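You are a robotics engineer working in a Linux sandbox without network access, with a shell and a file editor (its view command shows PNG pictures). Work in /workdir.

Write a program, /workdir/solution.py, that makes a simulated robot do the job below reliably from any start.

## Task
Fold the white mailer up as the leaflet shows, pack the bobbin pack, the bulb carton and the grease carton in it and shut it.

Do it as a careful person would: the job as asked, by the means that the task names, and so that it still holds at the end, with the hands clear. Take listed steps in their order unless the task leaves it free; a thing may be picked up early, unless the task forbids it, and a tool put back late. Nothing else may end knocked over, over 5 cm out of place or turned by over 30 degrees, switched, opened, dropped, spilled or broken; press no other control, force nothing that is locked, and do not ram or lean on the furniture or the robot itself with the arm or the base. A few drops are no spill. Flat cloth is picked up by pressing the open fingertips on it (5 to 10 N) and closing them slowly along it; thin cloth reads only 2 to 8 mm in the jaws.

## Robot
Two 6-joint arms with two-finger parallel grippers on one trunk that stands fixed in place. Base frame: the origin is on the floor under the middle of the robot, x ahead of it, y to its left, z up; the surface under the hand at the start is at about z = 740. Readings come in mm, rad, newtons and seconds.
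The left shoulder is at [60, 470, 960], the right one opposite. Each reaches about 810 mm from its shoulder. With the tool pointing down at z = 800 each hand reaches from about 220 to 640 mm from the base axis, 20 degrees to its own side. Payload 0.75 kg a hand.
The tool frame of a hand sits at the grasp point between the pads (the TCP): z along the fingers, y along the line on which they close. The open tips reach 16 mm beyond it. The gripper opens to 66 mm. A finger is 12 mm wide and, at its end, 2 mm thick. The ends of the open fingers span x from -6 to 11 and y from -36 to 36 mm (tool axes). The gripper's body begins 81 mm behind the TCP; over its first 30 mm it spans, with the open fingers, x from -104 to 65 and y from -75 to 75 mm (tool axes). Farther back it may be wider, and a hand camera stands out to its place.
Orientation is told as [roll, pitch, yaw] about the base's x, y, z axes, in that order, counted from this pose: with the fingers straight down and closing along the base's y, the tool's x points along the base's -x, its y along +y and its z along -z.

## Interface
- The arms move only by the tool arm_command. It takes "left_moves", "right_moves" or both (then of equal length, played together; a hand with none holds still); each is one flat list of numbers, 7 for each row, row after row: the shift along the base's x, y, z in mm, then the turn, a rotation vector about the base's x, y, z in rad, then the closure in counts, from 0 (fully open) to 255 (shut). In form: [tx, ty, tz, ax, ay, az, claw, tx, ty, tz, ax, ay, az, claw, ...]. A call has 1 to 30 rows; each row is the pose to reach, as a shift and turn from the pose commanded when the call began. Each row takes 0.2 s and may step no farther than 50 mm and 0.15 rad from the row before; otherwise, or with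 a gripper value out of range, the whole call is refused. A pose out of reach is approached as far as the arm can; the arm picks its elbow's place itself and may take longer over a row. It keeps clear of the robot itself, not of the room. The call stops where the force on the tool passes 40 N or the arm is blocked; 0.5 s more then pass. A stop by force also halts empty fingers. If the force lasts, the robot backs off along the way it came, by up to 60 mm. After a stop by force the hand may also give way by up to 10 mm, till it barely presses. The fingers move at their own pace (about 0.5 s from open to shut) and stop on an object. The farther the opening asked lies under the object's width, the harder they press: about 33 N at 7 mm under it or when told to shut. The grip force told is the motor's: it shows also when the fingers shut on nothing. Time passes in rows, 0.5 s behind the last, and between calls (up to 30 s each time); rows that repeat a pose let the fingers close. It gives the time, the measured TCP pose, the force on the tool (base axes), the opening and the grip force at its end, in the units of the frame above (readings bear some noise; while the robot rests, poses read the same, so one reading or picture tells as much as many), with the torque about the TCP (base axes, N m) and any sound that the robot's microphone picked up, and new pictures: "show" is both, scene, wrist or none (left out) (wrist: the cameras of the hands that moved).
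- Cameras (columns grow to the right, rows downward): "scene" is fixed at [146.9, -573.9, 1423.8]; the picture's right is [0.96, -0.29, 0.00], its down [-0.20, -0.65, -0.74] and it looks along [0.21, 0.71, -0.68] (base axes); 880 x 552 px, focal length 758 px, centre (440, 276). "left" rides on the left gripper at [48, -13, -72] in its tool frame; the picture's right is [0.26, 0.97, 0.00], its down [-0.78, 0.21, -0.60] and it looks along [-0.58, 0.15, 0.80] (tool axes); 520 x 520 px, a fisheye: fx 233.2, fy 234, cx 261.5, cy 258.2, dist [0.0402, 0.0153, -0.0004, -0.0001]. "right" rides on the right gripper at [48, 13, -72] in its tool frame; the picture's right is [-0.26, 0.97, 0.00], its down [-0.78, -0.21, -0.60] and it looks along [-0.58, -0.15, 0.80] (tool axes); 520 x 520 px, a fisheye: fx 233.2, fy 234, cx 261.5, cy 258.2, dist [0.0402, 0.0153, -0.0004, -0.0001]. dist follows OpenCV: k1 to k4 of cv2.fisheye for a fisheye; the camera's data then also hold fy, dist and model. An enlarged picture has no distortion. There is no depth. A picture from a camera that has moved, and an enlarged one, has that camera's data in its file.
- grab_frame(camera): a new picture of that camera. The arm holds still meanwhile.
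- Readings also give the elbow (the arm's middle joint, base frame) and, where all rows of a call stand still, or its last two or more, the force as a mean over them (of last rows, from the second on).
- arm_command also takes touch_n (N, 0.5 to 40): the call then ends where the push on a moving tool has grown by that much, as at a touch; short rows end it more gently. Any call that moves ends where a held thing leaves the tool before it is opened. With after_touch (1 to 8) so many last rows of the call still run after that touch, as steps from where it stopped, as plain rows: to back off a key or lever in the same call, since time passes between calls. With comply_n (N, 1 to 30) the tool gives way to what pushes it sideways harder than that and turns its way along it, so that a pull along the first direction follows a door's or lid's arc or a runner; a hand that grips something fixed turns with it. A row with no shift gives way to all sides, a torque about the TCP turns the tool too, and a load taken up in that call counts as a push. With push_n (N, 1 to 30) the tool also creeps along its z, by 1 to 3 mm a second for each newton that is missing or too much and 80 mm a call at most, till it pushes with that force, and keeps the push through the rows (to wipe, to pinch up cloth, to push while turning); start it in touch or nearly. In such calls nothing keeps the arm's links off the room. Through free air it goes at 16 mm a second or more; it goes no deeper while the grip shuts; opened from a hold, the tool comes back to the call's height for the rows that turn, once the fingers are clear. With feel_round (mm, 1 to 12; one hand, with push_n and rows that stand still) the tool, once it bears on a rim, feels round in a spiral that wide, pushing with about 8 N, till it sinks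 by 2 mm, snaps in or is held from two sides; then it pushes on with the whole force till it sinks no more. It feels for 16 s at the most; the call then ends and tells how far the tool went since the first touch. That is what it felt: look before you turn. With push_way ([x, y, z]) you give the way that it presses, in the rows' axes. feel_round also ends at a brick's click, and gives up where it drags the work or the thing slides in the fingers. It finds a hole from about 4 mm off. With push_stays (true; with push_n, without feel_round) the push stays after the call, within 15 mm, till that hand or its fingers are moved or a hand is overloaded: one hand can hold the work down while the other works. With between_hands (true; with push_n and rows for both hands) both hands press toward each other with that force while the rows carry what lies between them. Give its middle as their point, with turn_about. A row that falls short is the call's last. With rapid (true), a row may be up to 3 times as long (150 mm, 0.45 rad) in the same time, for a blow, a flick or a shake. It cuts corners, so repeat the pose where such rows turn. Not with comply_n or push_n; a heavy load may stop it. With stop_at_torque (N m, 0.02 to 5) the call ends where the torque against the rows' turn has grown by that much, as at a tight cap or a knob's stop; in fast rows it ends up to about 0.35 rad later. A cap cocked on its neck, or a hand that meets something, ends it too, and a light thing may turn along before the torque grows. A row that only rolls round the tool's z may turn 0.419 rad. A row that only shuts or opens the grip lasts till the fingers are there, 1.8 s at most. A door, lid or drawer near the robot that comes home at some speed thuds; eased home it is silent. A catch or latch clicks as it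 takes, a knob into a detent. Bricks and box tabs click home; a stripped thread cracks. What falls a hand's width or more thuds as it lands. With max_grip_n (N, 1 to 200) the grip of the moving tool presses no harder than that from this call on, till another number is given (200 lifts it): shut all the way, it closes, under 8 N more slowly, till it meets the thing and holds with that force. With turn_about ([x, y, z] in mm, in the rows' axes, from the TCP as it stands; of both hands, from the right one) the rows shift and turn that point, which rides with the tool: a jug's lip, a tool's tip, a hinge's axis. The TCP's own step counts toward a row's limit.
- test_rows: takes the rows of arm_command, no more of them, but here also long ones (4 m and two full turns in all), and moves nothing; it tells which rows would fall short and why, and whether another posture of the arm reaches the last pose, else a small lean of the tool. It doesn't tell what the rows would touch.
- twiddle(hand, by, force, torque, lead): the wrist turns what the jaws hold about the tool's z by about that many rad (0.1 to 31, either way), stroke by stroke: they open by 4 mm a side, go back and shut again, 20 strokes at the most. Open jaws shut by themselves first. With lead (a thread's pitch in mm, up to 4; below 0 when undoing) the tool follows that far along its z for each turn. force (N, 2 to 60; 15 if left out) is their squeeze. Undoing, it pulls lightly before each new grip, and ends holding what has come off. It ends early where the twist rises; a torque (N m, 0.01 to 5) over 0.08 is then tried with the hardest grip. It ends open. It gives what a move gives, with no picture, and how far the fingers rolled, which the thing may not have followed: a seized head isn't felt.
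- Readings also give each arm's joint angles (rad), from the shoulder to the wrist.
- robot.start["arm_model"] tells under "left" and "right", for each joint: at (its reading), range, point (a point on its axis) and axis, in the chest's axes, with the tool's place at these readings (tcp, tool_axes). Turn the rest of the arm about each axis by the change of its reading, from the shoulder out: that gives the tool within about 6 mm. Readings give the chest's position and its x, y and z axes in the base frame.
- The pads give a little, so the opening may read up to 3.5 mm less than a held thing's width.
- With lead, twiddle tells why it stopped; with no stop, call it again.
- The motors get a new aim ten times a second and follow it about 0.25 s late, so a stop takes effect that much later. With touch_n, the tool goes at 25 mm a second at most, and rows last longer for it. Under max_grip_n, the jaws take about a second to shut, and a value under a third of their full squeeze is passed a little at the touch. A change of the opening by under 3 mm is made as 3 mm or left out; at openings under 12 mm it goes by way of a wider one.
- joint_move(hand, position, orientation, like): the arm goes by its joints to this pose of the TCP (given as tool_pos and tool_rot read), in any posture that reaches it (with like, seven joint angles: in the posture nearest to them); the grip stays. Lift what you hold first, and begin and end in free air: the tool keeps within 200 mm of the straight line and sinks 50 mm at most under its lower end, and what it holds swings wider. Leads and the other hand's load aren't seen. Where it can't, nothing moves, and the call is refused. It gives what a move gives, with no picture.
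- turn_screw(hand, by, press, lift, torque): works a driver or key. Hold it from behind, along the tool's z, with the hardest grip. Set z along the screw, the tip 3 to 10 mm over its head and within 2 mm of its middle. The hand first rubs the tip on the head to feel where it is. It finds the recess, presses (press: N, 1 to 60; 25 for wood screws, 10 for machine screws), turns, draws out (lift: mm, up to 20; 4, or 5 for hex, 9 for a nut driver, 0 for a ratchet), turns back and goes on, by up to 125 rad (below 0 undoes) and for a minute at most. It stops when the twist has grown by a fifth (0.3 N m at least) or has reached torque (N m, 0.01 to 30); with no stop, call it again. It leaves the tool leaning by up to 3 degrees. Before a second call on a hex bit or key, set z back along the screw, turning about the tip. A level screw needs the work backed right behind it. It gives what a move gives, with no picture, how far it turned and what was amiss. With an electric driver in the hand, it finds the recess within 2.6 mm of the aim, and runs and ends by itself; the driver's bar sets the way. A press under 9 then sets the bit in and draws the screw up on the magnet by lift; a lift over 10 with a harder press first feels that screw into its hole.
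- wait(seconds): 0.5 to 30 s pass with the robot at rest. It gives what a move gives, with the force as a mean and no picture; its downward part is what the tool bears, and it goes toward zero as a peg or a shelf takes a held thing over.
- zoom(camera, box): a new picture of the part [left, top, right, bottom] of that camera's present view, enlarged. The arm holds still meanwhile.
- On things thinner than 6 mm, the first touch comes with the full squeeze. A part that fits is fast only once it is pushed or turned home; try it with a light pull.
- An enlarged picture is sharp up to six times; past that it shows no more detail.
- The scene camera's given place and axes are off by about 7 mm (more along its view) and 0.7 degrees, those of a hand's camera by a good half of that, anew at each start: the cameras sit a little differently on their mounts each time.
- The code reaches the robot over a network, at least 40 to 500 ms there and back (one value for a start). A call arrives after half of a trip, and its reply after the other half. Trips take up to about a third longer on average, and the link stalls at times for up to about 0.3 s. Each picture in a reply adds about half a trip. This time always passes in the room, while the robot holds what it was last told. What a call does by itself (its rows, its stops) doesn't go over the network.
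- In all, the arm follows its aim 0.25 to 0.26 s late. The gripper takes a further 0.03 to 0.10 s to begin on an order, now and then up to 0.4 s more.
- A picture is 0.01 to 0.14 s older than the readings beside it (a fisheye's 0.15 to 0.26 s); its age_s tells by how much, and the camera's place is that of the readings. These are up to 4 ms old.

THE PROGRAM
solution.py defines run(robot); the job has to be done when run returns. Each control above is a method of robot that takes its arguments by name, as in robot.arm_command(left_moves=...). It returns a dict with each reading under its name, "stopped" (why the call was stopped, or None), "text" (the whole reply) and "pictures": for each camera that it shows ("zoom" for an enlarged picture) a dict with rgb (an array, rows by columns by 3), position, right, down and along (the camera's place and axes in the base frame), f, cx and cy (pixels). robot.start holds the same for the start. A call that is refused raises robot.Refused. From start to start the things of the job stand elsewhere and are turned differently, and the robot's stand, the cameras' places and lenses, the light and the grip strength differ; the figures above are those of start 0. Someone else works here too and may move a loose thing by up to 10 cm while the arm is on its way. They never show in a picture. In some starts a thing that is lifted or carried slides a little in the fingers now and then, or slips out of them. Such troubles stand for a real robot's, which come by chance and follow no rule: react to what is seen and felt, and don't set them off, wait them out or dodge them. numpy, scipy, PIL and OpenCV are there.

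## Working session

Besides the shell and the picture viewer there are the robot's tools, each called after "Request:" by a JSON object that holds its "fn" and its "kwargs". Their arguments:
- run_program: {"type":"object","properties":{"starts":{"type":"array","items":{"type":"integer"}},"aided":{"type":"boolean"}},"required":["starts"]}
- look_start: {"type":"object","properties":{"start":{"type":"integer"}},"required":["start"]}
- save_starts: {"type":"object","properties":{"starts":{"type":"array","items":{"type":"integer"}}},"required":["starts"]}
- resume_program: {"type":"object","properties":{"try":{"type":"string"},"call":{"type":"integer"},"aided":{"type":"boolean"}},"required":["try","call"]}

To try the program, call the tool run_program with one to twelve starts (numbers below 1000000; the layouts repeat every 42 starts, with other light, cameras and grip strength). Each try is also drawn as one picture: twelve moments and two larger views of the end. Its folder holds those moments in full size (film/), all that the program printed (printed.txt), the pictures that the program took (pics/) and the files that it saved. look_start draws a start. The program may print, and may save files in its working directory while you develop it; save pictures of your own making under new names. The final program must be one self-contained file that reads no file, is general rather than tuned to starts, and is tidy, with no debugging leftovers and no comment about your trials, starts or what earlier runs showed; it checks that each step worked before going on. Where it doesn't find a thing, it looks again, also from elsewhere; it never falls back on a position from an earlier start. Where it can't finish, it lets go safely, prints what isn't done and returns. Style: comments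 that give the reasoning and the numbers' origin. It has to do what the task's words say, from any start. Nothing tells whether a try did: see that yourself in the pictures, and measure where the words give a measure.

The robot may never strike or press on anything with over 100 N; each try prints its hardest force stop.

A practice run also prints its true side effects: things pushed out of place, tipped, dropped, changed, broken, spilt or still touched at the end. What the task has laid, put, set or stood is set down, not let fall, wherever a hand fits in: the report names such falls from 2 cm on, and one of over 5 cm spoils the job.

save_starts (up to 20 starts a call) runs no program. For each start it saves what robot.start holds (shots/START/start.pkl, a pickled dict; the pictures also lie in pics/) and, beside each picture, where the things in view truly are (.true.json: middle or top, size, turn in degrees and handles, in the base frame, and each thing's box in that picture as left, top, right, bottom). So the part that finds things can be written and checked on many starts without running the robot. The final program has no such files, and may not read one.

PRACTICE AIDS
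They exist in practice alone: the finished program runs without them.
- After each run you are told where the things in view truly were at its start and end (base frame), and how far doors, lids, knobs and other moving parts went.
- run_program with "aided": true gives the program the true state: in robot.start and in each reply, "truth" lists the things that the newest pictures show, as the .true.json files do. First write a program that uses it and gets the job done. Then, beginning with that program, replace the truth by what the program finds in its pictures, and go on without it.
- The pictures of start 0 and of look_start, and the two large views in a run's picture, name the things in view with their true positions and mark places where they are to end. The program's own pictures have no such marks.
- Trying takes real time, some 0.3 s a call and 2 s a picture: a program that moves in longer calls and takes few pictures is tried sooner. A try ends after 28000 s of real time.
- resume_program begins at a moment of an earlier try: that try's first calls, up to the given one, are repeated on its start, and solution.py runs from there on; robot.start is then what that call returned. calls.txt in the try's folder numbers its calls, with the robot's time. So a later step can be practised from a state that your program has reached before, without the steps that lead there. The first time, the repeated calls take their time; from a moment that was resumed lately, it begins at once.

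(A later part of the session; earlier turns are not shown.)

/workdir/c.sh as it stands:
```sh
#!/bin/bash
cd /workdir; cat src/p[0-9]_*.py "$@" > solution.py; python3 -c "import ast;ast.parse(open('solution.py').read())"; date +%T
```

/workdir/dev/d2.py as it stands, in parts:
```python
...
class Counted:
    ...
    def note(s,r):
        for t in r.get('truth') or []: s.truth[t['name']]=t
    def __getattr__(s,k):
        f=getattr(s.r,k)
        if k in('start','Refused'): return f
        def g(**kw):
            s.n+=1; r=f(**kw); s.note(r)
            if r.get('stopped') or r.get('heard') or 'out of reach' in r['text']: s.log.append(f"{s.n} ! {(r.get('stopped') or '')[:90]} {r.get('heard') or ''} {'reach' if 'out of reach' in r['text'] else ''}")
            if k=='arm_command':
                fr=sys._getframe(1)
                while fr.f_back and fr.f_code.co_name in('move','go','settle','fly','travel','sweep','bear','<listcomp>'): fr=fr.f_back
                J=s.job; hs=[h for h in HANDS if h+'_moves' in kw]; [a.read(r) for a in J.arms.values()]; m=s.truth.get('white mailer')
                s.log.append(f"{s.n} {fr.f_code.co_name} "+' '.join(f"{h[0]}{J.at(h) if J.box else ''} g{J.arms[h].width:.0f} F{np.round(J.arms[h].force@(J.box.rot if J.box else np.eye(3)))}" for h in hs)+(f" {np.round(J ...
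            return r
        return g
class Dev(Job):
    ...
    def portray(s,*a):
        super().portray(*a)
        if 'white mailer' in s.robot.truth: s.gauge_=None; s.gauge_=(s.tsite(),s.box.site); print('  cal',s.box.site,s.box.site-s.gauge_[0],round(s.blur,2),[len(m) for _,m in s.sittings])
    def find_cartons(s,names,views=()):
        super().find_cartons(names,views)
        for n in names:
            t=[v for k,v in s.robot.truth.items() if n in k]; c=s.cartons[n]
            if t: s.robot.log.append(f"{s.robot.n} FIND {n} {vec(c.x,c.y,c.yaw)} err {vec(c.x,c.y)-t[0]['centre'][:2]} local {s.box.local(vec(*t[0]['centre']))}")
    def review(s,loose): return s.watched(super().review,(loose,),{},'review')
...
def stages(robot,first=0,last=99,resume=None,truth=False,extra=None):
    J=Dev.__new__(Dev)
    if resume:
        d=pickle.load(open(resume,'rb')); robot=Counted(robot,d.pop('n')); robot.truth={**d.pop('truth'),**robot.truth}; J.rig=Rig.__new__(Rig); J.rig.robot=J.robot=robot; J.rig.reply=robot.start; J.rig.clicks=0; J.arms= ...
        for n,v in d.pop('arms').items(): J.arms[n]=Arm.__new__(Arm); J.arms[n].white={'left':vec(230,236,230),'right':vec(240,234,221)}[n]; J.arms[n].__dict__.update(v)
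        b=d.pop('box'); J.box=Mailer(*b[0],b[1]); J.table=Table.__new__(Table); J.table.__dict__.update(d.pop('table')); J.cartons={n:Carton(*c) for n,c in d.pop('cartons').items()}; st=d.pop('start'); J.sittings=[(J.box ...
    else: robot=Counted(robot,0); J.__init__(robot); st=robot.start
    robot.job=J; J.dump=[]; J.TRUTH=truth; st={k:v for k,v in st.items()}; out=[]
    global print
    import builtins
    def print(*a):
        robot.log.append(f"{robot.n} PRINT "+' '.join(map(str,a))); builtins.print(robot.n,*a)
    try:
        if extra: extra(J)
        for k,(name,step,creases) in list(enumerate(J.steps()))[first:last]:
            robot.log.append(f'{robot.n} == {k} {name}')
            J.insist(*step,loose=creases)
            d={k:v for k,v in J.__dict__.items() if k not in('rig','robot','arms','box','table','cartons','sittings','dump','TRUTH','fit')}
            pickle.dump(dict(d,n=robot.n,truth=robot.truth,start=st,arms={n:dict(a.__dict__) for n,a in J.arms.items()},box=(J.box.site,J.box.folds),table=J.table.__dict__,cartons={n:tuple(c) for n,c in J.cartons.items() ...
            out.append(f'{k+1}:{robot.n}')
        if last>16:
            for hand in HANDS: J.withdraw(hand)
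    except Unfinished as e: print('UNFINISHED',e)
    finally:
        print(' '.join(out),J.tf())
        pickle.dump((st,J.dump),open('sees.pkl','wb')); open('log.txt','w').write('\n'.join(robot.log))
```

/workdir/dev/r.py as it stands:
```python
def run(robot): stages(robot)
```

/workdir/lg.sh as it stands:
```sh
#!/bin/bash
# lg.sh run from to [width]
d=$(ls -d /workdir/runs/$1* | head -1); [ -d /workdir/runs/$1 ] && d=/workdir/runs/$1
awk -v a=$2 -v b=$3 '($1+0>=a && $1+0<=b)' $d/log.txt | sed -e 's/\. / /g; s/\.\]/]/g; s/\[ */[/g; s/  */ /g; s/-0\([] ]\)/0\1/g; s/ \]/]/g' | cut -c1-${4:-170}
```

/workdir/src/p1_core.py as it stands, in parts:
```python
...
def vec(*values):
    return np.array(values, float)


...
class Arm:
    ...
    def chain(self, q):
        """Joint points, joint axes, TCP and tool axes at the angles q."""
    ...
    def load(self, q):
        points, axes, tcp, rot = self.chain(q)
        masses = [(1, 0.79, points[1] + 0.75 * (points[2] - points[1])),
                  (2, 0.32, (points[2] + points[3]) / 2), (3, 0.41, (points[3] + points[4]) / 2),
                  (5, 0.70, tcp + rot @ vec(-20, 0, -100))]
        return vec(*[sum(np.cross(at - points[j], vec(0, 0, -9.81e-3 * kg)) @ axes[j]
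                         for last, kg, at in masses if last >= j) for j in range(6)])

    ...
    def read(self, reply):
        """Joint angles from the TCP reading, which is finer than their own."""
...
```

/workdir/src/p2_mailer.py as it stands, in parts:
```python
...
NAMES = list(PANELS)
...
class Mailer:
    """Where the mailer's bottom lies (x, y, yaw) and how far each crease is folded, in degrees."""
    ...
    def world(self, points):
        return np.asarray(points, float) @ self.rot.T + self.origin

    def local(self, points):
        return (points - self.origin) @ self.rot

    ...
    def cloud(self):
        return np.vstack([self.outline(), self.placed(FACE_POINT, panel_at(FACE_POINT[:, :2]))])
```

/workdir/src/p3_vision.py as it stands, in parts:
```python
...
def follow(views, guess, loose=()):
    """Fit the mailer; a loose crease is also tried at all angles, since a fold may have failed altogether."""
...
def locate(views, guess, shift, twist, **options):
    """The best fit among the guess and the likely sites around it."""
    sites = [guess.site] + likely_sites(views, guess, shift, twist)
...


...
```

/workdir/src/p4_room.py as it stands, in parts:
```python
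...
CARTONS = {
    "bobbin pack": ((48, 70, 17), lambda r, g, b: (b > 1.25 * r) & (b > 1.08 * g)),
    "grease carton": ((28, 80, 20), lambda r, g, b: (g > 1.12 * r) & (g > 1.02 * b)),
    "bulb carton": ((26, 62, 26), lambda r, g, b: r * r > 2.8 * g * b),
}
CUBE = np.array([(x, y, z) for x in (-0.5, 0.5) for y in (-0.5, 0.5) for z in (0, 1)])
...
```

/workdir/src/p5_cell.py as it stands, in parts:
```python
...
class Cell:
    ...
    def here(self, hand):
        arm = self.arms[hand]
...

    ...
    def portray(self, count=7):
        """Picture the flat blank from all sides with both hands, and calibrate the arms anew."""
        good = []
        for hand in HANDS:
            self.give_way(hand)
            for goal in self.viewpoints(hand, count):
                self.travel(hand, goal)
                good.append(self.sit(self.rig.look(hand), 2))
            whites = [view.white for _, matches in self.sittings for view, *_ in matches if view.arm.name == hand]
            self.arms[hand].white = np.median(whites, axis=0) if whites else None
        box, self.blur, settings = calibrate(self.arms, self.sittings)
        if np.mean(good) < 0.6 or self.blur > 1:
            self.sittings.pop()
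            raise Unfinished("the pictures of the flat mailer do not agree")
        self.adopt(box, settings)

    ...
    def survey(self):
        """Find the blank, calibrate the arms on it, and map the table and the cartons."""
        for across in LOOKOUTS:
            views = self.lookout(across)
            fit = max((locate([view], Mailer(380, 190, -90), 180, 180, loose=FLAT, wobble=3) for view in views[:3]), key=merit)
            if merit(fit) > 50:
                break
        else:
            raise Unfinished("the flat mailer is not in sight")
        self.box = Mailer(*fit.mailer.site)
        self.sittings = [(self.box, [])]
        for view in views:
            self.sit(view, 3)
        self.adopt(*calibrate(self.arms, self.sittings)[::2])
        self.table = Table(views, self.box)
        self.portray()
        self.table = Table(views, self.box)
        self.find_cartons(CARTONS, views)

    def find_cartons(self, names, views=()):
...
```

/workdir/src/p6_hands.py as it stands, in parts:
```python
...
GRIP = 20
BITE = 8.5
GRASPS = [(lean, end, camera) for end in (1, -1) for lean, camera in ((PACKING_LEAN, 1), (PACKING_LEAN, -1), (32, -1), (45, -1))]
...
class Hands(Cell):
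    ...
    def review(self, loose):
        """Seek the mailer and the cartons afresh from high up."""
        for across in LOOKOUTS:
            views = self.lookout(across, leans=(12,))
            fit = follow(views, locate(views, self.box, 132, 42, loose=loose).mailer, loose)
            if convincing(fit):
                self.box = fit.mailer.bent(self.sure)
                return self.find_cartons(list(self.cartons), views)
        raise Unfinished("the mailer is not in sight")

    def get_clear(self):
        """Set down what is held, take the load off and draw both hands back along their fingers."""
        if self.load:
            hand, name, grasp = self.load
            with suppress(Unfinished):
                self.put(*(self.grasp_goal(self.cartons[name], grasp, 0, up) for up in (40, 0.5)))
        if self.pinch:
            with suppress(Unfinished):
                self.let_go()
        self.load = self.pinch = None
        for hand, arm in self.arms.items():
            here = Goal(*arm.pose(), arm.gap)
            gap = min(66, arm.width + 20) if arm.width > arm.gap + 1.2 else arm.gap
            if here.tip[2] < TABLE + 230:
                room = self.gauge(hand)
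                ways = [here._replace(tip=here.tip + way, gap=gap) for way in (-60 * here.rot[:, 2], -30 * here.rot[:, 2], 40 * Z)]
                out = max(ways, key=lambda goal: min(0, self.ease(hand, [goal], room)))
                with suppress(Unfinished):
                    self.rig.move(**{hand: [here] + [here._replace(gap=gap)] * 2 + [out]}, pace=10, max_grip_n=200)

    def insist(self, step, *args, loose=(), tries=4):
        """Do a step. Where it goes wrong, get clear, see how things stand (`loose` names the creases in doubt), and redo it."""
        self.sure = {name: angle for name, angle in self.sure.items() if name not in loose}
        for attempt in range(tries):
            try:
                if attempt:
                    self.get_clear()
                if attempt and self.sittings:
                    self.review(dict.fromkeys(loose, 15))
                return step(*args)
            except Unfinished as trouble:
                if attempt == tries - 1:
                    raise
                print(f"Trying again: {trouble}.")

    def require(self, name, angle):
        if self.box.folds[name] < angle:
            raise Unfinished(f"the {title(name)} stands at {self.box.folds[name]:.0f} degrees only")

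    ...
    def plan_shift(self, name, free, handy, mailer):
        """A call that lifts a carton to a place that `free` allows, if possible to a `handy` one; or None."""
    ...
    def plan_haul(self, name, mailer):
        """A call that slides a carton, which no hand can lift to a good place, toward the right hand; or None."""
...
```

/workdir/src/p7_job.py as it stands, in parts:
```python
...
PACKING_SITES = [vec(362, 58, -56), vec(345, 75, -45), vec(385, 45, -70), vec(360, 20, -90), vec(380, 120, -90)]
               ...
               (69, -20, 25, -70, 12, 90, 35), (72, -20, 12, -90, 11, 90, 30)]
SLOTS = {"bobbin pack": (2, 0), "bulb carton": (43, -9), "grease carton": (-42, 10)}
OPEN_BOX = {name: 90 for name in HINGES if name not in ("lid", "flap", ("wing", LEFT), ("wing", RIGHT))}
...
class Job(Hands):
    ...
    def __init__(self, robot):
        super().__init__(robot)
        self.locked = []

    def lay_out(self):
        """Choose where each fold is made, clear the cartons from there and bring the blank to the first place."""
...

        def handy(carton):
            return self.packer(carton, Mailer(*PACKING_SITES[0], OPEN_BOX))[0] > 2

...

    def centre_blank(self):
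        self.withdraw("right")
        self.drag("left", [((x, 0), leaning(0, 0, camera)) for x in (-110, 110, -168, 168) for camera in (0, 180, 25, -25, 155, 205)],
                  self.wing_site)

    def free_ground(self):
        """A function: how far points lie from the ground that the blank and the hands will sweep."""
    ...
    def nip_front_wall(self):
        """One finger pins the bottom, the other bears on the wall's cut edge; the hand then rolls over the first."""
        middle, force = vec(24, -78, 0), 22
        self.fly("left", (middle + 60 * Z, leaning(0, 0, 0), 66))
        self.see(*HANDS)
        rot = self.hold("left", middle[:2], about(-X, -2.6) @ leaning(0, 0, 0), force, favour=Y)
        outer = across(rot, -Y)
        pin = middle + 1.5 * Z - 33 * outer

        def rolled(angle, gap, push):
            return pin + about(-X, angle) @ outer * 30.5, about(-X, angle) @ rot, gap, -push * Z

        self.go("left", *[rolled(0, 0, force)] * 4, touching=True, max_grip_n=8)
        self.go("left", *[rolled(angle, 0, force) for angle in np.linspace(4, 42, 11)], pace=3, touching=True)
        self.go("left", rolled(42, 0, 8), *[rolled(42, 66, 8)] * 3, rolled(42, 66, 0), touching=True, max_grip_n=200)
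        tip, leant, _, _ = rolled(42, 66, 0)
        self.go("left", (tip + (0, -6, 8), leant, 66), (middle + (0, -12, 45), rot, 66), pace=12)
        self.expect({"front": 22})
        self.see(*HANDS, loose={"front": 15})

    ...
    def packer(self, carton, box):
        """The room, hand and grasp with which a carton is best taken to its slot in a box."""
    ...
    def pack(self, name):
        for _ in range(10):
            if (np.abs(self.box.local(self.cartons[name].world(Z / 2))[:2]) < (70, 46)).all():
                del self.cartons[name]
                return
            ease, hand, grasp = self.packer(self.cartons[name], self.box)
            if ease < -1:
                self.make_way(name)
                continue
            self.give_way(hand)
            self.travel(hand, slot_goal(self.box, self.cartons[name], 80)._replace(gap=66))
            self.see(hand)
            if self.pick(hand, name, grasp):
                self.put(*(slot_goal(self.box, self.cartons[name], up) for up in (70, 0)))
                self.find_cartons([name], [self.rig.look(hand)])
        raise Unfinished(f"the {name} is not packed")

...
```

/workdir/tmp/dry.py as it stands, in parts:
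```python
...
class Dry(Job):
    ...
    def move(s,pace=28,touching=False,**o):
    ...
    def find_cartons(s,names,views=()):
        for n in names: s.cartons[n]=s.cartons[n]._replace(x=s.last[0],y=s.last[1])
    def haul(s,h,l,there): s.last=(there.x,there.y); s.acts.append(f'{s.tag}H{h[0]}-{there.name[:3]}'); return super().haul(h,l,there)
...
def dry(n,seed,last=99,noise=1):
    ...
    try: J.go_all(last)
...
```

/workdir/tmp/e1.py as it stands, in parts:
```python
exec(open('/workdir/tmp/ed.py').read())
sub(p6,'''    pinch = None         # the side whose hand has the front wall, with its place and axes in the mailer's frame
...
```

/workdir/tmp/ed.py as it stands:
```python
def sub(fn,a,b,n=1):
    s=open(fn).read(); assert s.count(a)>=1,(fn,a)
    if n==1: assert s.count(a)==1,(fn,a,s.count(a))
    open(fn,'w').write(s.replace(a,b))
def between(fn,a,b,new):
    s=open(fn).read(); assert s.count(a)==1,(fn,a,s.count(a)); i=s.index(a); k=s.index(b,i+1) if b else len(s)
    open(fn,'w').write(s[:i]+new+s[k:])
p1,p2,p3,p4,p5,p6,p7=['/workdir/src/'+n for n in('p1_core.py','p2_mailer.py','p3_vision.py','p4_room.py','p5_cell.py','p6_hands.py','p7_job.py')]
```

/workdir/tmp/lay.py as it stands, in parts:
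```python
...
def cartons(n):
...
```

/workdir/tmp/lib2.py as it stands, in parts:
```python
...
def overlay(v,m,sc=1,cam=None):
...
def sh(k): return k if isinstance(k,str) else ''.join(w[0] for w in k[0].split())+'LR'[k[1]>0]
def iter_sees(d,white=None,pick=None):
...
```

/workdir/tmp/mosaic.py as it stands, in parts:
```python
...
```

```bash
cd /workdir && cat > tmp/e2.py <<'EOF'
exec(open('/workdir/tmp/ed.py').read())
sub(p7,'''rolled(42, 66, 0), touching=True, max_grip_n=200)''','''rolled(42, 66, 0), touching=True)''')
sub(p7,'''(middle + (0, -12, 45), rot, 66), pace=12)''','''(middle + (0, -12, 45), rot, 66), pace=12, max_grip_n=200)''')
sub(p6,'''                    self.rig.move(**{hand: [here] + [here._replace(gap=gap)] * 2 + [out]}, pace=10, max_grip_n=200)
''','''                    self.rig.move(**{hand: [here] + [here._replace(gap=gap)] * 3})
                    self.rig.move(**{hand: out}, pace=10, max_grip_n=200)
''')
sub(p5,'self.blur > 1:','self.blur > 1.5:')
sub(p5,'''        self.find_cartons(CARTONS, views)
''','''        self.find_cartons(CARTONS)
''')
sub(p6,'BITE = 8.5','BITE = 10')
sub(p7,'''"bulb carton": (43, -9), "grease carton": (-42, 10)''','''"bulb carton": (42, -10), "grease carton": (-42, 11)''')
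sub(p6,'''                return self.find_cartons(list(self.cartons), views)
''','''                with suppress(Unfinished):       # a carton may be hidden for now
                    self.find_cartons(list(self.cartons), views)
                return
''')
s=open(p6).read(); i=s.index('    def insist('); k=s.index('    def require(')
ins=s[i:k]; open(p6,'w').write(s[:i]+s[k:])
ins=ins.replace('''                    self.review(dict.fromkeys(loose, 15))
''','''                    self.review(dict.fromkeys(loose, 15))
                if attempt and self.laid_out and len(self.locked) < 2:
                    self.clear_ground()
''')
sub(p7,'''        self.locked = []

''','''        self.locked, self.laid_out = [], False

'''+ins)
between(p7,'''
        def handy(carton):''','''    def centre_blank''','''        self.clear_ground()
        self.centre_blank()
        self.box = Mailer(*self.box.site)
        self.sittings.append((self.box, []))
        self.portray()
        self.find_cartons(CARTONS)
        self.clear_ground()
        self.laid_out = True

    def clear_ground(self):
        def handy(carton):
            return self.packer(carton, Mailer(*PACKING_SITES[0], OPEN_BOX))[0] > 2

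        for _ in range(10):
            free = self.free_ground()
            crowding = [name for room, name in sorted((free(c.cloud()).min(), n) for n, c in self.cartons.items()) if room < -6]
            plans = chain((self.plan_shift(name, free, handy, self.box) for name in crowding),
                          (self.plan_haul(name, self.box) for name in crowding))
            plan = next(filter(None, plans), None)
            if not plan:
                return
            plan()

''')
between(p7,'''            if (np.abs(self.box.local(self.cartons[name].world(Z / 2))''','''            if ease < -1:
                self.make_way''','''            ease, hand, grasp = self.packer(self.cartons[name], self.box)
            corners = self.box.local(self.cartons[name].world(CUBE))
            astray = SLOTS[name][1] == 0 and np.abs(corners[:, 0]).max() > 37 and ease > -1
            if (np.abs(corners.mean(0)[:2]) < (70, 46)).all() and not astray:
                del self.cartons[name]
                return
''')
sub('/workdir/dev/d2.py','''        for t in r.get('truth') or []: s.truth[t['name']]=t
''','''        for t in r.get('truth') or []:
            o=s.truth.get(t['name']); s.truth[t['name']]=t
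            if o and (t['name'] in CARTONS or t['name'] in('white mailer','mailer leaflet')) and hasattr(s,'job'):
                d=vec(*t['centre'])-o['centre']; fr=sys._getframe(1); names=[]
                while fr: names.append(fr.f_code.co_name); fr=fr.f_back
                if np.linalg.norm(d)>14 and not({'drag','carry'}&set(names) and 'mailer' in t['name']) and not({'put','haul'}&set(names) and t['name'] in CARTONS): s.log.append(f"{s.n} JUMP {t['name']} {d} to {t['centre']}")
''')
sub('/workdir/dev/d2.py','''        if k in('start','Refused')''','''        if k in('start','Refused')''')
sub('/workdir/dev/d2.py','''    def __getattr__(s,k):
''','''    def __getattr__(s,k):
        if k=='job': raise AttributeError(k)
''')
sub('/workdir/dev/d2.py','J.sure={};','J.sure={}; J.laid_out=True;')
sub('/workdir/tmp/dry.py','''        for n in names: s.cartons[n]=''','''        for n in names if len(names)==1 else (): s.cartons[n]=''')
EOF
python3 tmp/e2.py && ./c.sh dev/d2.py dev/r.py && cd tmp && (timeout 500 python3 dry.py 13 20 > d1.txt 2>&1 & timeout 500 python3 dry.py 14 30 > d2.txt 2>&1; wait; cat d1.txt d2.txt | cut -c1-300)
```

```text
10:53:19
13 289 44s  | 1:pick:r lim4 1:put:r lim7 3:nip_front_wall:l lim10 5:press_back_wall:l lim6 8:lock_wall:r room-4 9:grab:r span7 12:pick:r lim5 12:pick:r span6 12:put:r lim6 13:fold_wing:r lim6 16:tuck:l lim6 16:tuck:r room-3
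20 299 39s 16: the lid panel stands at 86 degrees only | 1:put:l lim9 5:press_back_wall:l lim9 8:lock_wall:r room-6 9:grab:r span7 9:lock_wall:l room-7 13:fold_wing:r lim8 16:tuck:l lim6 16:tuck:r room-8
14 306 39s  | 5:press_back_wall:l lim8 9:lock_wall:l room-4 13:fold_wing:r lim8 16:tuck:l lim5
30 290 45s  | 1:put:l lim5 5:press_back_wall:l lim6 8:lock_wall:r room-3 9:lock_wall:l room-4 10:pick:r lim5 10:put:r lim10 13:fold_wing:r lim8 16:tuck:l lim4
```

Request:
{"fn": "run_program", "kwargs": {"starts": [13,20,14,30,6,37,22,26], "aided": true}}

```text
start 13: the simulator could not run this start; take another

start 20: the simulator could not run this start; take another

start 14: the simulator could not run this start; take another

start 30: the simulator could not run this start; take another

start 6: the simulator could not run this start; take another

start 37: the program ran to its end; ended at 2092 s after 701 calls; force stops 0; side effects: parcel back is still touched; parcel flap is still touched; picture: runs/096_start37/film.png
truly, at the start (base frame, mm): white mailer middle [402.0, 243.0, 741.0], turned -81.0 degrees; bobbin pack middle [308.0, -141.0, 748.0], turned -13.0 degrees; white mailer inside top [406.0, 244.0, 743.0], turned -81.0 degrees; bulb carton middle [425.0, -38.0, 753.0], turned 119.0 degrees; grease carton middle [430.0, -166.0, 750.0], turned 166.0 degrees; white mailer right front ear middle [339.0, 129.0, 741.0], turned to -0.0 degrees (shut 90.0, open 0.0); white mailer right inner wall middle [427.0, 76.0, 741.0], turned to 0.0 degrees (shut 90.0, open 0.0); white mailer right wall top middle [423.0, 105.0, 741.0], turned to 0.0 degrees (shut 90.0, open 0.0); white mailer right outer wall middle [419.0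, 135.0, 741.0], turned to -0.0 degrees (shut 90.0, open 0.0); white mailer left outer wall middle [385.0, 352.0, 741.0], turned to -0.0 degrees (shut 90.0, open 0.0); white mailer left wall top middle [381.0, 382.0, 741.0], turned to 0.0 degrees (shut 90.0, open 0.0); white mailer front wall middle [323.0, 231.0, 741.0], turned to 0.0 degrees (shut 90.0, open 0.0); white mailer back wall middle [482.0, 255.0, 741.0], turned to -0.0 degrees (shut 90.0, open 0.0); white mailer left front ear middle [308.0, 334.0, 741.0], turned to -0.0 degrees (shut 90.0, open 0.0); white mailer left back ear middle [465.0, 357.0, 741.0], turned to 0.0 degrees (shut 90.0, open 0.0); white mailer left inner wall middle [377.0, 411.0, 741.0], turned to 0.0 degrees (shut 90.0, open 0.0)
truly, at the end (base frame, mm): white mailer middle [344.0, 27.0, 741.0], turned -83.0 degrees; bobbin pack middle [348.0, 21.0, 751.0], turned -82.0 degrees; bulb carton middle [355.0, -24.0, 756.0], turned 98.0 degrees; grease carton middle [344.0, 74.0, 753.0], turned 100.0 degrees; white mailer back wall middle [397.0, 33.0, 768.0], turned to 90.4 degrees (shut 90.0, open 0.0); white mailer tuck flap middle [321.0, 24.0, 884.0], turned to 60.7 degrees (shut 90.0, open 0.0); white mailer lid middle [370.0, 30.0, 840.0], turned to 30.3 degrees (shut 90.0, open 0.0); white mailer left back ear middle [364.0, 110.0, 766.0], turned to 89.5 degrees (shut 90.0, open 0.0); white mailer left lid wing middle [344.0, 99.0, 831.0], turned to 89.6 degrees (shut 90.0, open 0.0); white mailer left wall top middle [334.0, 106.0, 795.0], turned to 84.3 degrees (shut 90.0, open 0.0); white mailer left inner wall middle [334.0, 102.0, 769.0], turned to 94.9 degrees (shut 90.0, open 0.0); white mailer left outer wall middle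 [333.0, 110.0, 768.0], turned to 89.5 degrees (shut 90.0, open 0.0); white mailer right lid wing middle [362.0, -44.0, 831.0], turned to 89.8 degrees (shut 90.0, open 0.0); white mailer right inner wall middle [353.0, -49.0, 770.0], turned to 98.0 degrees (shut 90.0, open 0.0); white mailer right wall top middle [354.0, -53.0, 795.0], turned to 81.1 degrees (shut 90.0, open 0.0); white mailer right outer wall middle [354.0, -56.0, 768.0], turned to 89.5 degrees (shut 90.0, open 0.0)
truly, parts that move: white mailer right front ear turns from 90 (shut) to 0 (open) degrees: -0 at the start, -17.4 to 139.7 on the way, 89.5 at the end; white mailer right inner wall turns from 90 (shut) to 0 (open) degrees: 0 at the start, 0 to 109.6 on the way, 98 at the end; white mailer right wall top turns from 90 (shut) to 0 (open) degrees: 0 at the start, -1 to 89.4 on the way, 81.1 at the end; white mailer right outer wall turns from 90 (shut) to 0 (open) degrees: -0 at the start, -0.2 to 90.4 on the way, 89.5 at the end; white mailer left outer wall turns from 90 (shut) to 0 (open) degrees: -0 at the start, -0.2 to 90.5 on the way, 89.5 at the end; white mailer left wall top turns from 90 (shut) to 0 (open) degrees: 0 at the start, 0 to 98.5 on the way, 84.3 at the end; white mailer front wall turns from 90 (shut) to 0 (open) degrees: 0 at the start, 0 to 144.3 on the way, 89.8 at the end; white mailer back wall turns from 90 (shut) to 0 (open) degrees: -0 at the start, -0 to 147.4 on the way, 90.4 at the end
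52   cal [399.5 241.8 -81.3] [-2.5 -1.2 -0.3] 0.51 [18]
163   cal [318.  119.4 -86.4] [-2.  -0.6 -0.4] 0.55 [18, 14]
636 Trying again: the mailer does not look as it should.
658 Trying again: the mailer does not look as it should.
679 Trying again: the mailer does not look as it should.
701 UNFINISHED the mailer does not look as it should
701 1:61 2:172 3:218 4:267 5:309 6:326 7:362 8:387 9:433 10:481 11:506 12:522 13:542 14:578 15:601 16:623 front90 back90 lid30 flap61 feL90 beL90 oL90 tL84 iL95 wL90 feR90 beR90 oR90 tR81 iR98 wR90

start 22: the simulator could not run this start; take another

start 26: the simulator could not run this start; take another
```

```bash
cd /workdir; ls -d runs/096*; free -m; df -h /workdir /tmp | cat; du -sh runs; ls runs/096_start13 2>/dev/null; ./lg.sh 096_start37 618 660 | cut -c1-170; grep JUMP runs/096_start37/log.txt
```

```text
runs/096_start13
runs/096_start14
runs/096_start20
runs/096_start22
runs/096_start26
runs/096_start30
runs/096_start37
runs/096_start6
               total        used        free      shared  buff/cache   available
Mem:            3984         363        3336          13         516        3620
Swap:              0           0           0
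Filesystem      Size  Used Avail Use% Mounted on
/dev/vda        252G  6.2G   75G   8% /
/dev/vda        252G  6.2G   75G   8% /
4.6G	runs
1.pkl
2.pkl
3.pkl
4.pkl
5.pkl
6.pkl
7.pkl
8.pkl
pics
printed.txt
solution.py
619 prefold r[44 -28.3 149.8] g2 F[0 -2 0] [0 0 0] t0 front90 back91 lid27 flap58 feL90 beL90 oL90 tL84 iL95 wL90 feR90 beR90 oR90 tR81 iR98 wR90
620 leave_flap r[44.1 -28 150.4] g2 F[1 -2 0] [0 1 0] t0 front90 back91 lid27 flap58 feL90 beL90 oL90 tL84 iL95 wL90 feR90 beR90 oR90 tR81 iR98 wR90
621 leave_flap r[135.5 -68 151.1] g30 F[-4 3 -8] [0 1 0] t0 front90 back91 lid27 flap56 feL90 beL90 oL90 tL84 iL95 wL90 feR90 beR90 oR90 tR81 iR98 wR90
621 SEE prefold err [3.2 1.9 0.4] wL85/90 tR87/81 iR93/98 wR85/90
623 == 16 shutting the lid
624 tuck l[-96.9 86.8 62.4] g0 F[-5 -10 4] [-3 -2 0] t0 front90 back91 lid27 flap56 feL90 beL90 oL90 tL84 iL95 wL90 feR90 beR90 oR90 tR81 iR98 wR90
625 tuck l[-12.6 67.8 42.7] g0 F[-4 -6 3] [-3 -2 0] t0 front90 back91 lid27 flap56 feL90 beL90 oL90 tL84 iL95 wL90 feR90 beR90 oR90 tR81 iR98 wR90
626 tuck l[-12.9 67.1 42] g0 F[-7 -11 5] [-3 -2 0] t0 front90 back91 lid27 flap56 feL90 beL90 oL90 tL84 iL95 wL90 feR90 beR90 oR90 tR81 iR98 wR90
627 tuck l[-12.7 67 40.5] g0 F[-7 -12 5] [-3 -2 0] t0 front90 back91 lid27 flap56 feL90 beL90 oL90 tL84 iL95 wL90 feR90 beR90 oR90 tR81 iR98 wR90
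628 tuck l[-11.5 67.4 41] g0 F[6 11 -7] [-3 -2 0] t0 front90 back91 lid27 flap56 feL90 beL90 oL90 tL84 iL95 wL90 feR90 beR90 oR90 tR81 iR98 wR90
629 tuck l[-11.6 66.4 43.6] g0 F[10 12 -7] [-3 -2 0] t0 front90 back91 lid27 flap56 feL90 beL90 oL90 tL84 iL95 wL90 feR90 beR90 oR90 tR81 iR98 wR90
630 tuck l[-12.8 54.4 41.3] g0 F[8 12 -6] [-6 -2 1] t0 front90 back91 lid26 flap56 feL90 beL90 oL90 tL84 iL95 wL90 feR90 beR90 oR90 tR81 iR98 wR90
630 SEE tuck err [5.2 -0.9 0.1] wL85/90 tR87/81 iR93/98 wR86/90
633 tuck r[71.3 -30 184.6] g36 F[5 -9 2] [-6 1 0] t0 front90 back91 lid26 flap56 feL90 beL90 oL90 tL84 iL95 wL90 feR90 beR90 oR90 tR81 iR98 wR90
634 tuck r[5.5 -2.7 173.8] g42 F[-1 1 4] [-6 1 0] t0 front90 back91 lid26 flap56 feL90 beL90 oL90 tL84 iL95 wL90 feR90 beR90 oR90 tR81 iR98 wR90
635 tuck r[-15.2 -1.3 149.8] g42 F[13 -10 0] [-6 3 0] t0 front90 back91 lid29 flap62 feL90 beL90 oL90 tL84 iL95 wL90 feR90 beR90 oR90 tR81 iR98 wR90
635 SEE tuck err [6.2 -2.9 0.1] flap54/62 wL85/90 tR87/81 iR93/98 wR86/90
636 PRINT Trying again: the mailer does not look as it should.
637 get_clear l[-13.9 55.1 44.4] g0 F[6 9 -6] [-6 3 0] t0 front90 back91 lid29 flap62 feL90 beL90 oL90 tL84 iL95 wL90 feR90 beR90 oR90 tR81 iR98 wR90
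638 get_clear l[-56.9 83 74.7] g0 F[1 1 -6] [-6 3 0] t0 front90 back91 lid29 flap62 feL90 beL90 oL90 tL84 iL95 wL90 feR90 beR90 oR90 tR81 iR98 wR90
639 get_clear r[-16.1 -0.9 149.4] g42 F[13 -9 0] [-6 3 0] t0 front90 back91 lid29 flap62 feL90 beL90 oL90 tL84 iL95 wL90 feR90 beR90 oR90 tR81 iR98 wR90
640 get_clear r[-2.2 -3.9 207] g42 F[-2 0 -5] [-6 3 0] t0 front90 back91 lid27 flap56 feL90 beL90 oL90 tL84 iL95 wL90 feR90 beR90 oR90 tR81 iR98 wR90
641 lookout l[-183.4 32.9 209.7] g0 F[4 11 0] [-6 3 0] t0 front90 back91 lid27 flap56 feL90 beL90 oL90 tL84 iL95 wL90 feR90 beR90 oR90 tR81 iR98 wR90
642 lookout l[-247.8 -58.3 309.5] g0 F[5 6 3] [-6 3 0] t0 front90 back91 lid27 flap56 feL90 beL90 oL90 tL84 iL95 wL90 feR90 beR90 oR90 tR81 iR98 wR90
643 lookout r[111.9 -80.7 308.3] g0 F[-9 8 4] [-6 3 0] t0 front90 back91 lid27 flap56 feL90 beL90 oL90 tL84 iL95 wL90 feR90 beR90 oR90 tR81 iR98 wR90
640 SEE review err [2.1 -0.7 -0.1] flap101/56 tR87/81 iR93/98 wR86/90
646 tuck l[-152.3 34.1 157.7] g0 F[-5 -9 0] [-2 1 0] t0 front90 back91 lid27 flap56 feL90 beL90 oL90 tL84 iL95 wL90 feR90 beR90 oR90 tR81 iR98 wR90
647 tuck l[-98.5 86.2 62.3] g0 F[-5 -10 4] [-2 1 0] t0 front90 back91 lid27 flap56 feL90 beL90 oL90 tL84 iL95 wL90 feR90 beR90 oR90 tR81 iR98 wR90
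648 tuck l[-10.9 66.3 40.9] g0 F[-7 -10 5] [-2 1 0] t0 front90 back91 lid27 flap56 feL90 beL90 oL90 tL84 iL95 wL90 feR90 beR90 oR90 tR81 iR98 wR90
649 tuck l[-13.1 68 40] g0 F[8 12 -7] [-2 1 0] t0 front90 back91 lid27 flap56 feL90 beL90 oL90 tL84 iL95 wL90 feR90 beR90 oR90 tR81 iR98 wR90
650 tuck l[-13 67.7 42] g0 F[5 9 -7] [-2 1 0] t0 front90 back91 lid27 flap56 feL90 beL90 oL90 tL84 iL95 wL90 feR90 beR90 oR90 tR81 iR98 wR90
651 tuck l[-11.8 67.4 44] g0 F[8 13 -8] [-2 1 0] t0 front90 back91 lid27 flap56 feL90 beL90 oL90 tL84 iL95 wL90 feR90 beR90 oR90 tR81 iR98 wR90
652 tuck l[-11 67.2 43.9] g0 F[-8 -11 5] [-2 1 0] t0 front90 back91 lid27 flap56 feL90 beL90 oL90 tL84 iL95 wL90 feR90 beR90 oR90 tR81 iR98 wR90
653 tuck l[-12.6 54 40.9] g0 F[7 12 -7] [-7 1 0] t0 front90 back91 lid27 flap56 feL90 beL90 oL90 tL84 iL95 wL90 feR90 beR90 oR90 tR81 iR98 wR90
653 SEE tuck err [5.1 -1.9 0.8] flap101/56 tR87/81 iR93/98 wR86/90
656 tuck r[7.5 3.3 166.4] g31 F[3 -3 2] [-6 2 -1] t0 front90 back91 lid27 flap56 feL90 beL90 oL90 tL84 iL95 wL90 feR90 beR90 oR90 tR81 iR98 wR90
657 JUMP white mailer [2 17 1] to [367.0, 36.0, 742.0]
657 JUMP bobbin pack [1 16 1] to [370.0, 30.0, 752.0]
657 JUMP bulb carton [0 15 0] to [373.0, -14.0, 756.0]
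657 JUMP grease carton [2 17 0] to [369.0, 82.0, 753.0]
657 tuck r[-20.8 2.3 148.9] g31 F[9 -7 5] [-4 19 -2] t0 front90 back91 lid37 flap57 feL90 beL90 oL90 tL84 iL95 wL90 feR90 beR90 oR90 tR81 iR98 wR90
657 SEE tuck err [4 -18.9 1.8] lid29/37 flap101/56 tR87/81 iR93/98 wR86/90
658 PRINT Trying again: the mailer does not look as it should.
659 get_clear l[-15 58.6 42] g0 F[6 8 -6] [-4 19 -2] t0 front90 back90 lid37 flap56 feL90 beL90 oL90 tL84 iL95 wL90 feR90 beR90 oR90 tR81 iR98 wR90
660 get_clear l[-56.4 86.2 71.4] g0 F[0 0 -6] [-2 19 -1] t0 front90 back90 lid39 flap56 feL90 beL90 oL90 tL84 iL95 wL90 feR90 beR90 oR90 tR81 iR98 wR90
73 JUMP bulb carton [ 1.  4. 14.] to [426.0, -35.0, 767.0]
239 JUMP white mailer [13. -6.  0.] to [398.0, 118.0, 741.0]
411 JUMP white mailer [ 0.  4. 27.] to [369.0, 113.0, 768.0]
414 JUMP white mailer [  2.  -3. -26.] to [371.0, 110.0, 742.0]
458 JUMP white mailer [-3. -1. 28.] to [383.0, 62.0, 770.0]
461 JUMP white mailer [  3.   2. -28.] to [387.0, 63.0, 742.0]
535 JUMP grease carton [ 4.  3. 15.] to [433.0, -162.0, 765.0]
553 JUMP bobbin pack [ 15. -41.  -1.] to [383.0, 12.0, 751.0]
553 JUMP bulb carton [ -5. -47.   0.] to [386.0, -30.0, 756.0]
553 JUMP grease carton [ 39. -34.   0.] to [381.0, 63.0, 753.0]
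657 JUMP white mailer [ 2. 17.  1.] to [367.0, 36.0, 742.0]
657 JUMP bobbin pack [ 1. 16.  1.] to [370.0, 30.0, 752.0]
657 JUMP bulb carton [ 0. 15.  0.] to [373.0, -14.0, 756.0]
657 JUMP grease carton [ 2. 17.  0.] to [369.0, 82.0, 753.0]
662 JUMP white mailer [-15. -13.   0.] to [359.0, 23.0, 741.0]
662 JUMP bobbin pack [-15. -12.   0.] to [362.0, 18.0, 751.0]
662 JUMP bulb carton [-15. -13.   0.] to [367.0, -26.0, 756.0]
662 JUMP grease carton [-14. -12.   0.] to [360.0, 71.0, 753.0]
683 JUMP white mailer [-14. -10.   0.] to [347.0, 24.0, 741.0]
683 JUMP bobbin pack [-14. -10.   0.] to [351.0, 18.0, 751.0]
683 JUMP bulb carton [-12. -10.   0.] to [358.0, -27.0, 756.0]
683 JUMP grease carton [-15. -10.   0.] to [347.0, 71.0, 753.0]
```

```bash
cd /workdir && for d in runs/096_*; do echo $d $(ls -t --time-style=+%T -l $d/*.pkl | head -1 | awk '{print $6,$7}') $(ls $d/pics | wc -l) $(ls -l --time-style=+%T $d/printed.txt | awk '{print $6}') $(tail -1 $d/printed.txt | cut -c1-100); done; cat tmp/lib2.py
```

```text
runs/096_start13 11:15:59 runs/096_start13/8.pkl 194 11:03:58 165 cal [310.4 118.4 -85.3] [ 0.4 -2.6 -0.3] 0.61 [18, 14]
runs/096_start14 11:15:44 runs/096_start14/8.pkl 200 11:03:12 166 cal [316.1 120. -85.3] [ 1.1 -1. -0.3] 1.09 [18, 14]
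runs/096_start20 11:17:10 runs/096_start20/8.pkl 194 11:08:29 259 Trying again: a move was cut short (stopped in row 4 (left hand): the force on the tool passed i
runs/096_start22 11:16:11 runs/096_start22/8.pkl 196 11:04:03 158 cal [322.4 119. -85.1] [-1.6 0. -0.1] 0.76 [18, 14]
runs/096_start26 11:16:34 runs/096_start26/8.pkl 200 11:02:45 130 cal [317.2 117.6 -89.6] [ 0.2 -2.4 -0.6] 0.48 [18, 14]
runs/096_start30 11:16:47 runs/096_start30/8.pkl 196 11:04:42 179 cal [318.1 118. -86.4] [-5.9 -2. -0.4] 0.57 [18, 14]
runs/096_start37 12:13:36 runs/096_start37/sees.pkl 294 12:13:35 701 1:61 2:172 3:218 4:267 5:309 6:326 7:362 8:387 9:433 10:481 11:506 12:522 13:542 14:578 15:601 1
runs/096_start6 11:16:00 runs/096_start6/7.pkl 206 11:04:47 166 cal [314.7 118. -85.7] [-4.3 2. 0.3] 0.71 [18, 14]
import sys,glob,json,pickle,time
sys.path.insert(0,'/workdir/tmp')
for _f in sorted(glob.glob('/workdir/src/p[0-9]_*.py')): exec(compile(open(_f).read(),_f,'exec'))
from mosaic import mosaic
np.set_printoptions(precision=1, suppress=True, linewidth=170)
def start(n): return pickle.load(open(f'/workdir/shots/{n}/start.pkl','rb'))
def things(n): return {t['name']:t for k in('scene','left','right') for t in json.load(open(f'/workdir/shots/{n}/pics/000_{k}.true.json'))['things']}
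def dots(im,uv,col,sc=1,r=1):
    for u in uv:
        if np.isfinite(u).all() and np.abs(u).max()<5000: cv2.circle(im,(int((u[0]+.5)*sc*16-8),int((u[1]+.5)*sc*16-8)),r*16,col,-1,cv2.LINE_AA,4)
def overlay(v,m,sc=1,cam=None):
    im=(v.rgb[:,:,::-1]*230).clip(0,255).astype('u1'); im[v.open==0,0]|=96; im=cv2.resize(im,None,fx=sc,fy=sc)
    cam=cam or v.camera(); E=seen_edges(v,cam,m); f,s,k=find_edges(v,cam,E,2); u=v.project(E.point,cam); dots(im,u[f],(0,200,0),sc); dots(im,u[~f],(0,0,255),sc); return im
def load_views(fn):
    st,D=pickle.load(open(fn,'rb')); arms={h:Arm(h,st) for h in HANDS}; V=[]
    for h,pic,S,truth in D:
        for n,s in S.items(): arms[n].q,arms[n].width=s[:2]
        v=View(pic,arms[h],arms.values()); v.truth={t['name']:t for t in truth}; v.lag=S[h][2]; V.append(v)
    return st,arms,V
def tsite(T): t=T['white mailer']; return Mailer(*t['centre'][:2],t['yaw'])
def start_views(n):
    st=start(n); arms={h:Arm(h,st) for h in HANDS}; c=pickle.load(open('/workdir/tmp/startcal.pkl','rb'))[n]
    for h in HANDS: arms[h].offsets,arms[h].mount=c[0][h]
    return arms,[View(st['pictures'][h],arms[h],arms.values()) for h in HANDS],Mailer(*c[1])

import os
def calibrated(fn,arms,V):
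    c=f'/workdir/runs/{fn}/cal.pkl'
    if not os.path.exists(c):
        m=tsite(V[0].truth); M=[locate([v],m,24,6,loose=FLAT,wobble=3).matches[0] for v in V]; m,rms=calibrate(arms,[(m,M)]); pickle.dump(({h:(a.offsets,a.mount) for h,a in arms.items()},m.site),open(c,'wb'))
    d,s=pickle.load(open(c,'rb'))
    for h in HANDS: arms[h].offsets,arms[h].mount=d[h]
    return Mailer(*s)
class FakeRobot:
    def __init__(s,n=39): s.start=start(n)
def fake(site,folds={},foot=560,front=238,right=-280,n=39):
    J=Job(FakeRobot(n)); J.box=Mailer(*site,folds); t=J.table=Table.__new__(Table); t.front,t.right=front,right; t.foot=(X,Y,foot,(-150,450))
    t.board=np.array([X*(foot+up*sin(35))+Y*s+Z*(TABLE+up*cos(35)) for s in range(-150,450,10) for up in range(0,330,10)])
    put(J,'left',Goal(vec(300,500,1000),leaning(0,0,180),66)); put(J,'right',Goal(vec(300,-500,1000),leaning(0,0,180),66)); return J
def put(J,h,g):
    if not isinstance(g,Goal): g=J.box.goal(*g)
    a=J.arms[h]; a.q=a.aim=a.angles(g.tip,g.rot); a.width=a.gap=g.gap
def why(J,h,g,k=3,without=()):
    if not isinstance(g,Goal): g=J.box.goal(*g)
    a=J.arms[h]; o=J.arms[hand_of(-side_of(h))]
    try: q=a.angles(g.tip,g.rot)
    except Unfinished as e: return 'UNREACHABLE'
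    names=['f+']*4+['f-']*4+['rail','d405','motor','eye']; P=hand_pieces(0,np.eye(3),g.gap); L=np.concatenate([[n]*len(p) for n,p in zip(names,P)]+[['arm']*8]); own=np.vstack(P)
    W=np.vstack([own@g.rot.T+g.tip,a.links(q)[12:]]); need=np.r_[np.clip(-.13*own[:,2]-1,0,14),[55]*8]; dep=np.r_[-own[:,2],[300]*8]; out=[]
    C={str(n):J.box.placed(FACE_POINT[m],np.full(m.sum(),i)) for i,n in enumerate(NAMES) for m in[panel_at(FACE_POINT[:,:2])==i] if m.any() and 'mailer' not in without}; C['leaf']=J.table.board; C.update({n:c.cloud() for n,c in J.cartons.items() if n not in without})
    D={n:cKDTree(c).query(W)[0] for n,c in C.items()}; D['table']=W[:,2]-TABLE+4; s=W[:,::2]-SLAB; D['slab']=np.linalg.norm(s.clip(0),axis=1)+s.max(1).clip(None,0)
    D['other']=cKDTree(np.vstack(hand_pieces(*o.pose(),o.width)+[BALL+p for p in o.links(o.q)])).query(W)[0]-12
    for n,d in D.items():
        v=np.where(dep>14,d-need,99); i=v.argmin(); out.append((v[i],f"{L[i]}@{dep[i]:.0f}-{n}"))
    out+=[((REACH+10-a.span(q))/2,'span'),(60*(q[4]-.25),'q5'),(60*min((q-a.limits[:,0]).min(),(a.limits[:,1]-q).min()),'limit')]
    return ' | '.join(f"{n}:{v:.0f}" for v,n in sorted(out)[:k]).replace("'","").replace(', ',',')
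def climb(f,x,step,n=250,seed=0):
    r=np.random.default_rng(seed); x=np.array(x,float); b=f(x); step=np.array(step,float)
    for i in range(n):
        y=x+step*r.normal(size=len(x))*(r.random(len(x))<.6)*(1-.85*i/n); v=f(y)
        if v>b: x,b=y,v
    return x,b
def gauge2(J,h,skip=14,without=()):
    a=J.arms[h]; o=J.arms[hand_of(-side_of(h))]
    tree=cKDTree(np.vstack([J.box.cloud(),J.table.board]+[c.cloud() for n,c in J.cartons.items() if n not in without]))
    partner=cKDTree(np.vstack(hand_pieces(*o.pose(),o.width)+[BALL+p for p in o.links(o.q)]))
    def room(q,gap):
        tip,rot=a.pose(q); own=np.vstack(hand_pieces(0,np.eye(3),gap)); own=own[own[:,2]<-skip]
        P=np.vstack([own@rot.T+tip,a.links(q)[12:]]); need=np.r_[np.clip(-.13*own[:,2]-1,0,14),[55]*8]; s=P[:,::2]-SLAB
        return (np.minimum.reduce([tree.query(P,distance_upper_bound=90)[0],P[:,2]-TABLE+4,partner.query(P,distance_upper_bound=110)[0]-12,np.linalg.norm(s.clip(0),axis=1)+s.max(1).clip(None,0)])-need).min()
    return room
def load_sees(*runs):
    out=[]
    for run in runs:
      for d in sorted(glob.glob(f'/workdir/runs/{run}*')):
        if not os.path.exists(d+'/sees.pkl'): continue
        st,D=pickle.load(open(d+'/sees.pkl','rb'))
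        for e in D:
            arms={h:Arm(h,st) for h in HANDS}; V=[]
            for h in HANDS:
                c=e['cal'][h]; arms[h].offsets,arms[h].mount=c[:2]; arms[h].white=c[2] if len(c)>2 else {'left':vec(230,236,230),'right':vec(240,234,221)}[h]
            for h,pic,S in e['V']:
                for n,s in S.items(): arms[n].q,arms[n].width=s
                V.append(View(pic,arms[h],arms.values()))
            e['V']=V; e['run']=d.split('/')[-1]; e['G']=Mailer(*e['guess'][0],e['guess'][1]); e['T']=Mailer(*e['true'][0],{**e['guess'][1],**e['true'][1]}); out.append(e)
    return out
def sh(k): return k if isinstance(k,str) else ''.join(w[0] for w in k[0].split())+'LR'[k[1]>0]
def iter_sees(d,white=None,pick=None):
    st,D=pickle.load(open(f'/workdir/runs/{d}/sees.pkl','rb'))
    for e in D:
        if pick and not pick(e): continue
        e=dict(e); arms={h:Arm(h,st) for h in HANDS}; V=[]
        for h in HANDS:
            c=e['cal'][h]; arms[h].offsets,arms[h].mount=c[:2]; arms[h].white=white[h] if white else c[2]
        for h,pic,S in e['V']:
            for n,s in S.items(): arms[n].q,arms[n].width=s
            V.append(View(pic,arms[h],arms.values()))
        e['V']=V; e['run']=d; e['G']=Mailer(*e['guess'][0],e['guess'][1]); e['T']=Mailer(*e['true'][0],{**e['guess'][1],**e['true'][1]}); yield e
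```

```bash
cd /workdir/tmp && python3 -c "
import pickle
for k in range(1,9): print(k,pickle.load(open(f'/workdir/runs/096_start20/{k}.pkl','rb'))['n'],end='; ')
"; echo; cat /workdir/runs/096_start20/printed.txt | cut -c1-200; cat > t40.py <<'EOF'
from lib2 import *
ims=[]
for e in iter_sees('096_start37',pick=lambda e:e['n'] in(635,640,657)):
    if e['tag']=='review':
        f=follow(e['V'],locate(e['V'],e['G'],132,42,loose={'lid':15,'flap':15}).mailer,{'lid':15,'flap':15})
    else: f=follow(e['V'],e['G'])
    print(e['n'],f.hits.sum(),f.tries.sum(),f.mailer.site-e['T'].site,{sh(n):(int(h),int(t)) for n,h,t in zip(NAMES,f.hits,f.tries) if t},f.mailer.folds['flap'],f.mailer.folds['lid'])
    for v in e['V']: ims.append(overlay(v,f.mailer))
cv2.imwrite('m.png',np.vstack([np.hstack(ims[:2]),np.hstack(ims[2:4])]))
EOF
timeout 300 python3 t40.py
```

```text
1 59; 2 167; 3 235; 4 284; 5 313; 6 332; 7 368; 8 393; 
50   cal [415.  265.9 -93.5] [ 2.  -0.1 -0.5] 0.72 [18]
158   cal [321.7 113.8 -84.7] [ 1.7 -1.2  0.3] 0.78 [18, 14]
259 Trying again: a move was cut short (stopped in row 4 (left hand): the force on the tool passed its limit a).
635 25.0 34.0 [ 3.5 -4.1  2. ] {'lid': (11, 11), 'flap': (12, 21), 'oL': (2, 2)} 54.04333623794333 29.439357163608904
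640 470.0 556.0 [ 2.1 -0.7 -0.1] {'base': (3, 5), 'front': (135, 138), 'back': (4, 7), 'lid': (41, 44), 'flap': (122, 159), 'feL': (2, 3), 'oL': (57, 61), 'tL': (12, 12), 'wL': (40, 56), 'feR': (2, 2), 'oR': (10, 15), 'tR': (26, 33), 'iR': (10, 10), 'wR': (6, 11)} 100.93347033259646 28.82019299240726
657 3.0 26.0 [-21.9 -19.6  15.8] {'front': (0, 5), 'flap': (3, 18), 'iL': (0, 3)} 101.33376319166918 28.90433635978638
```

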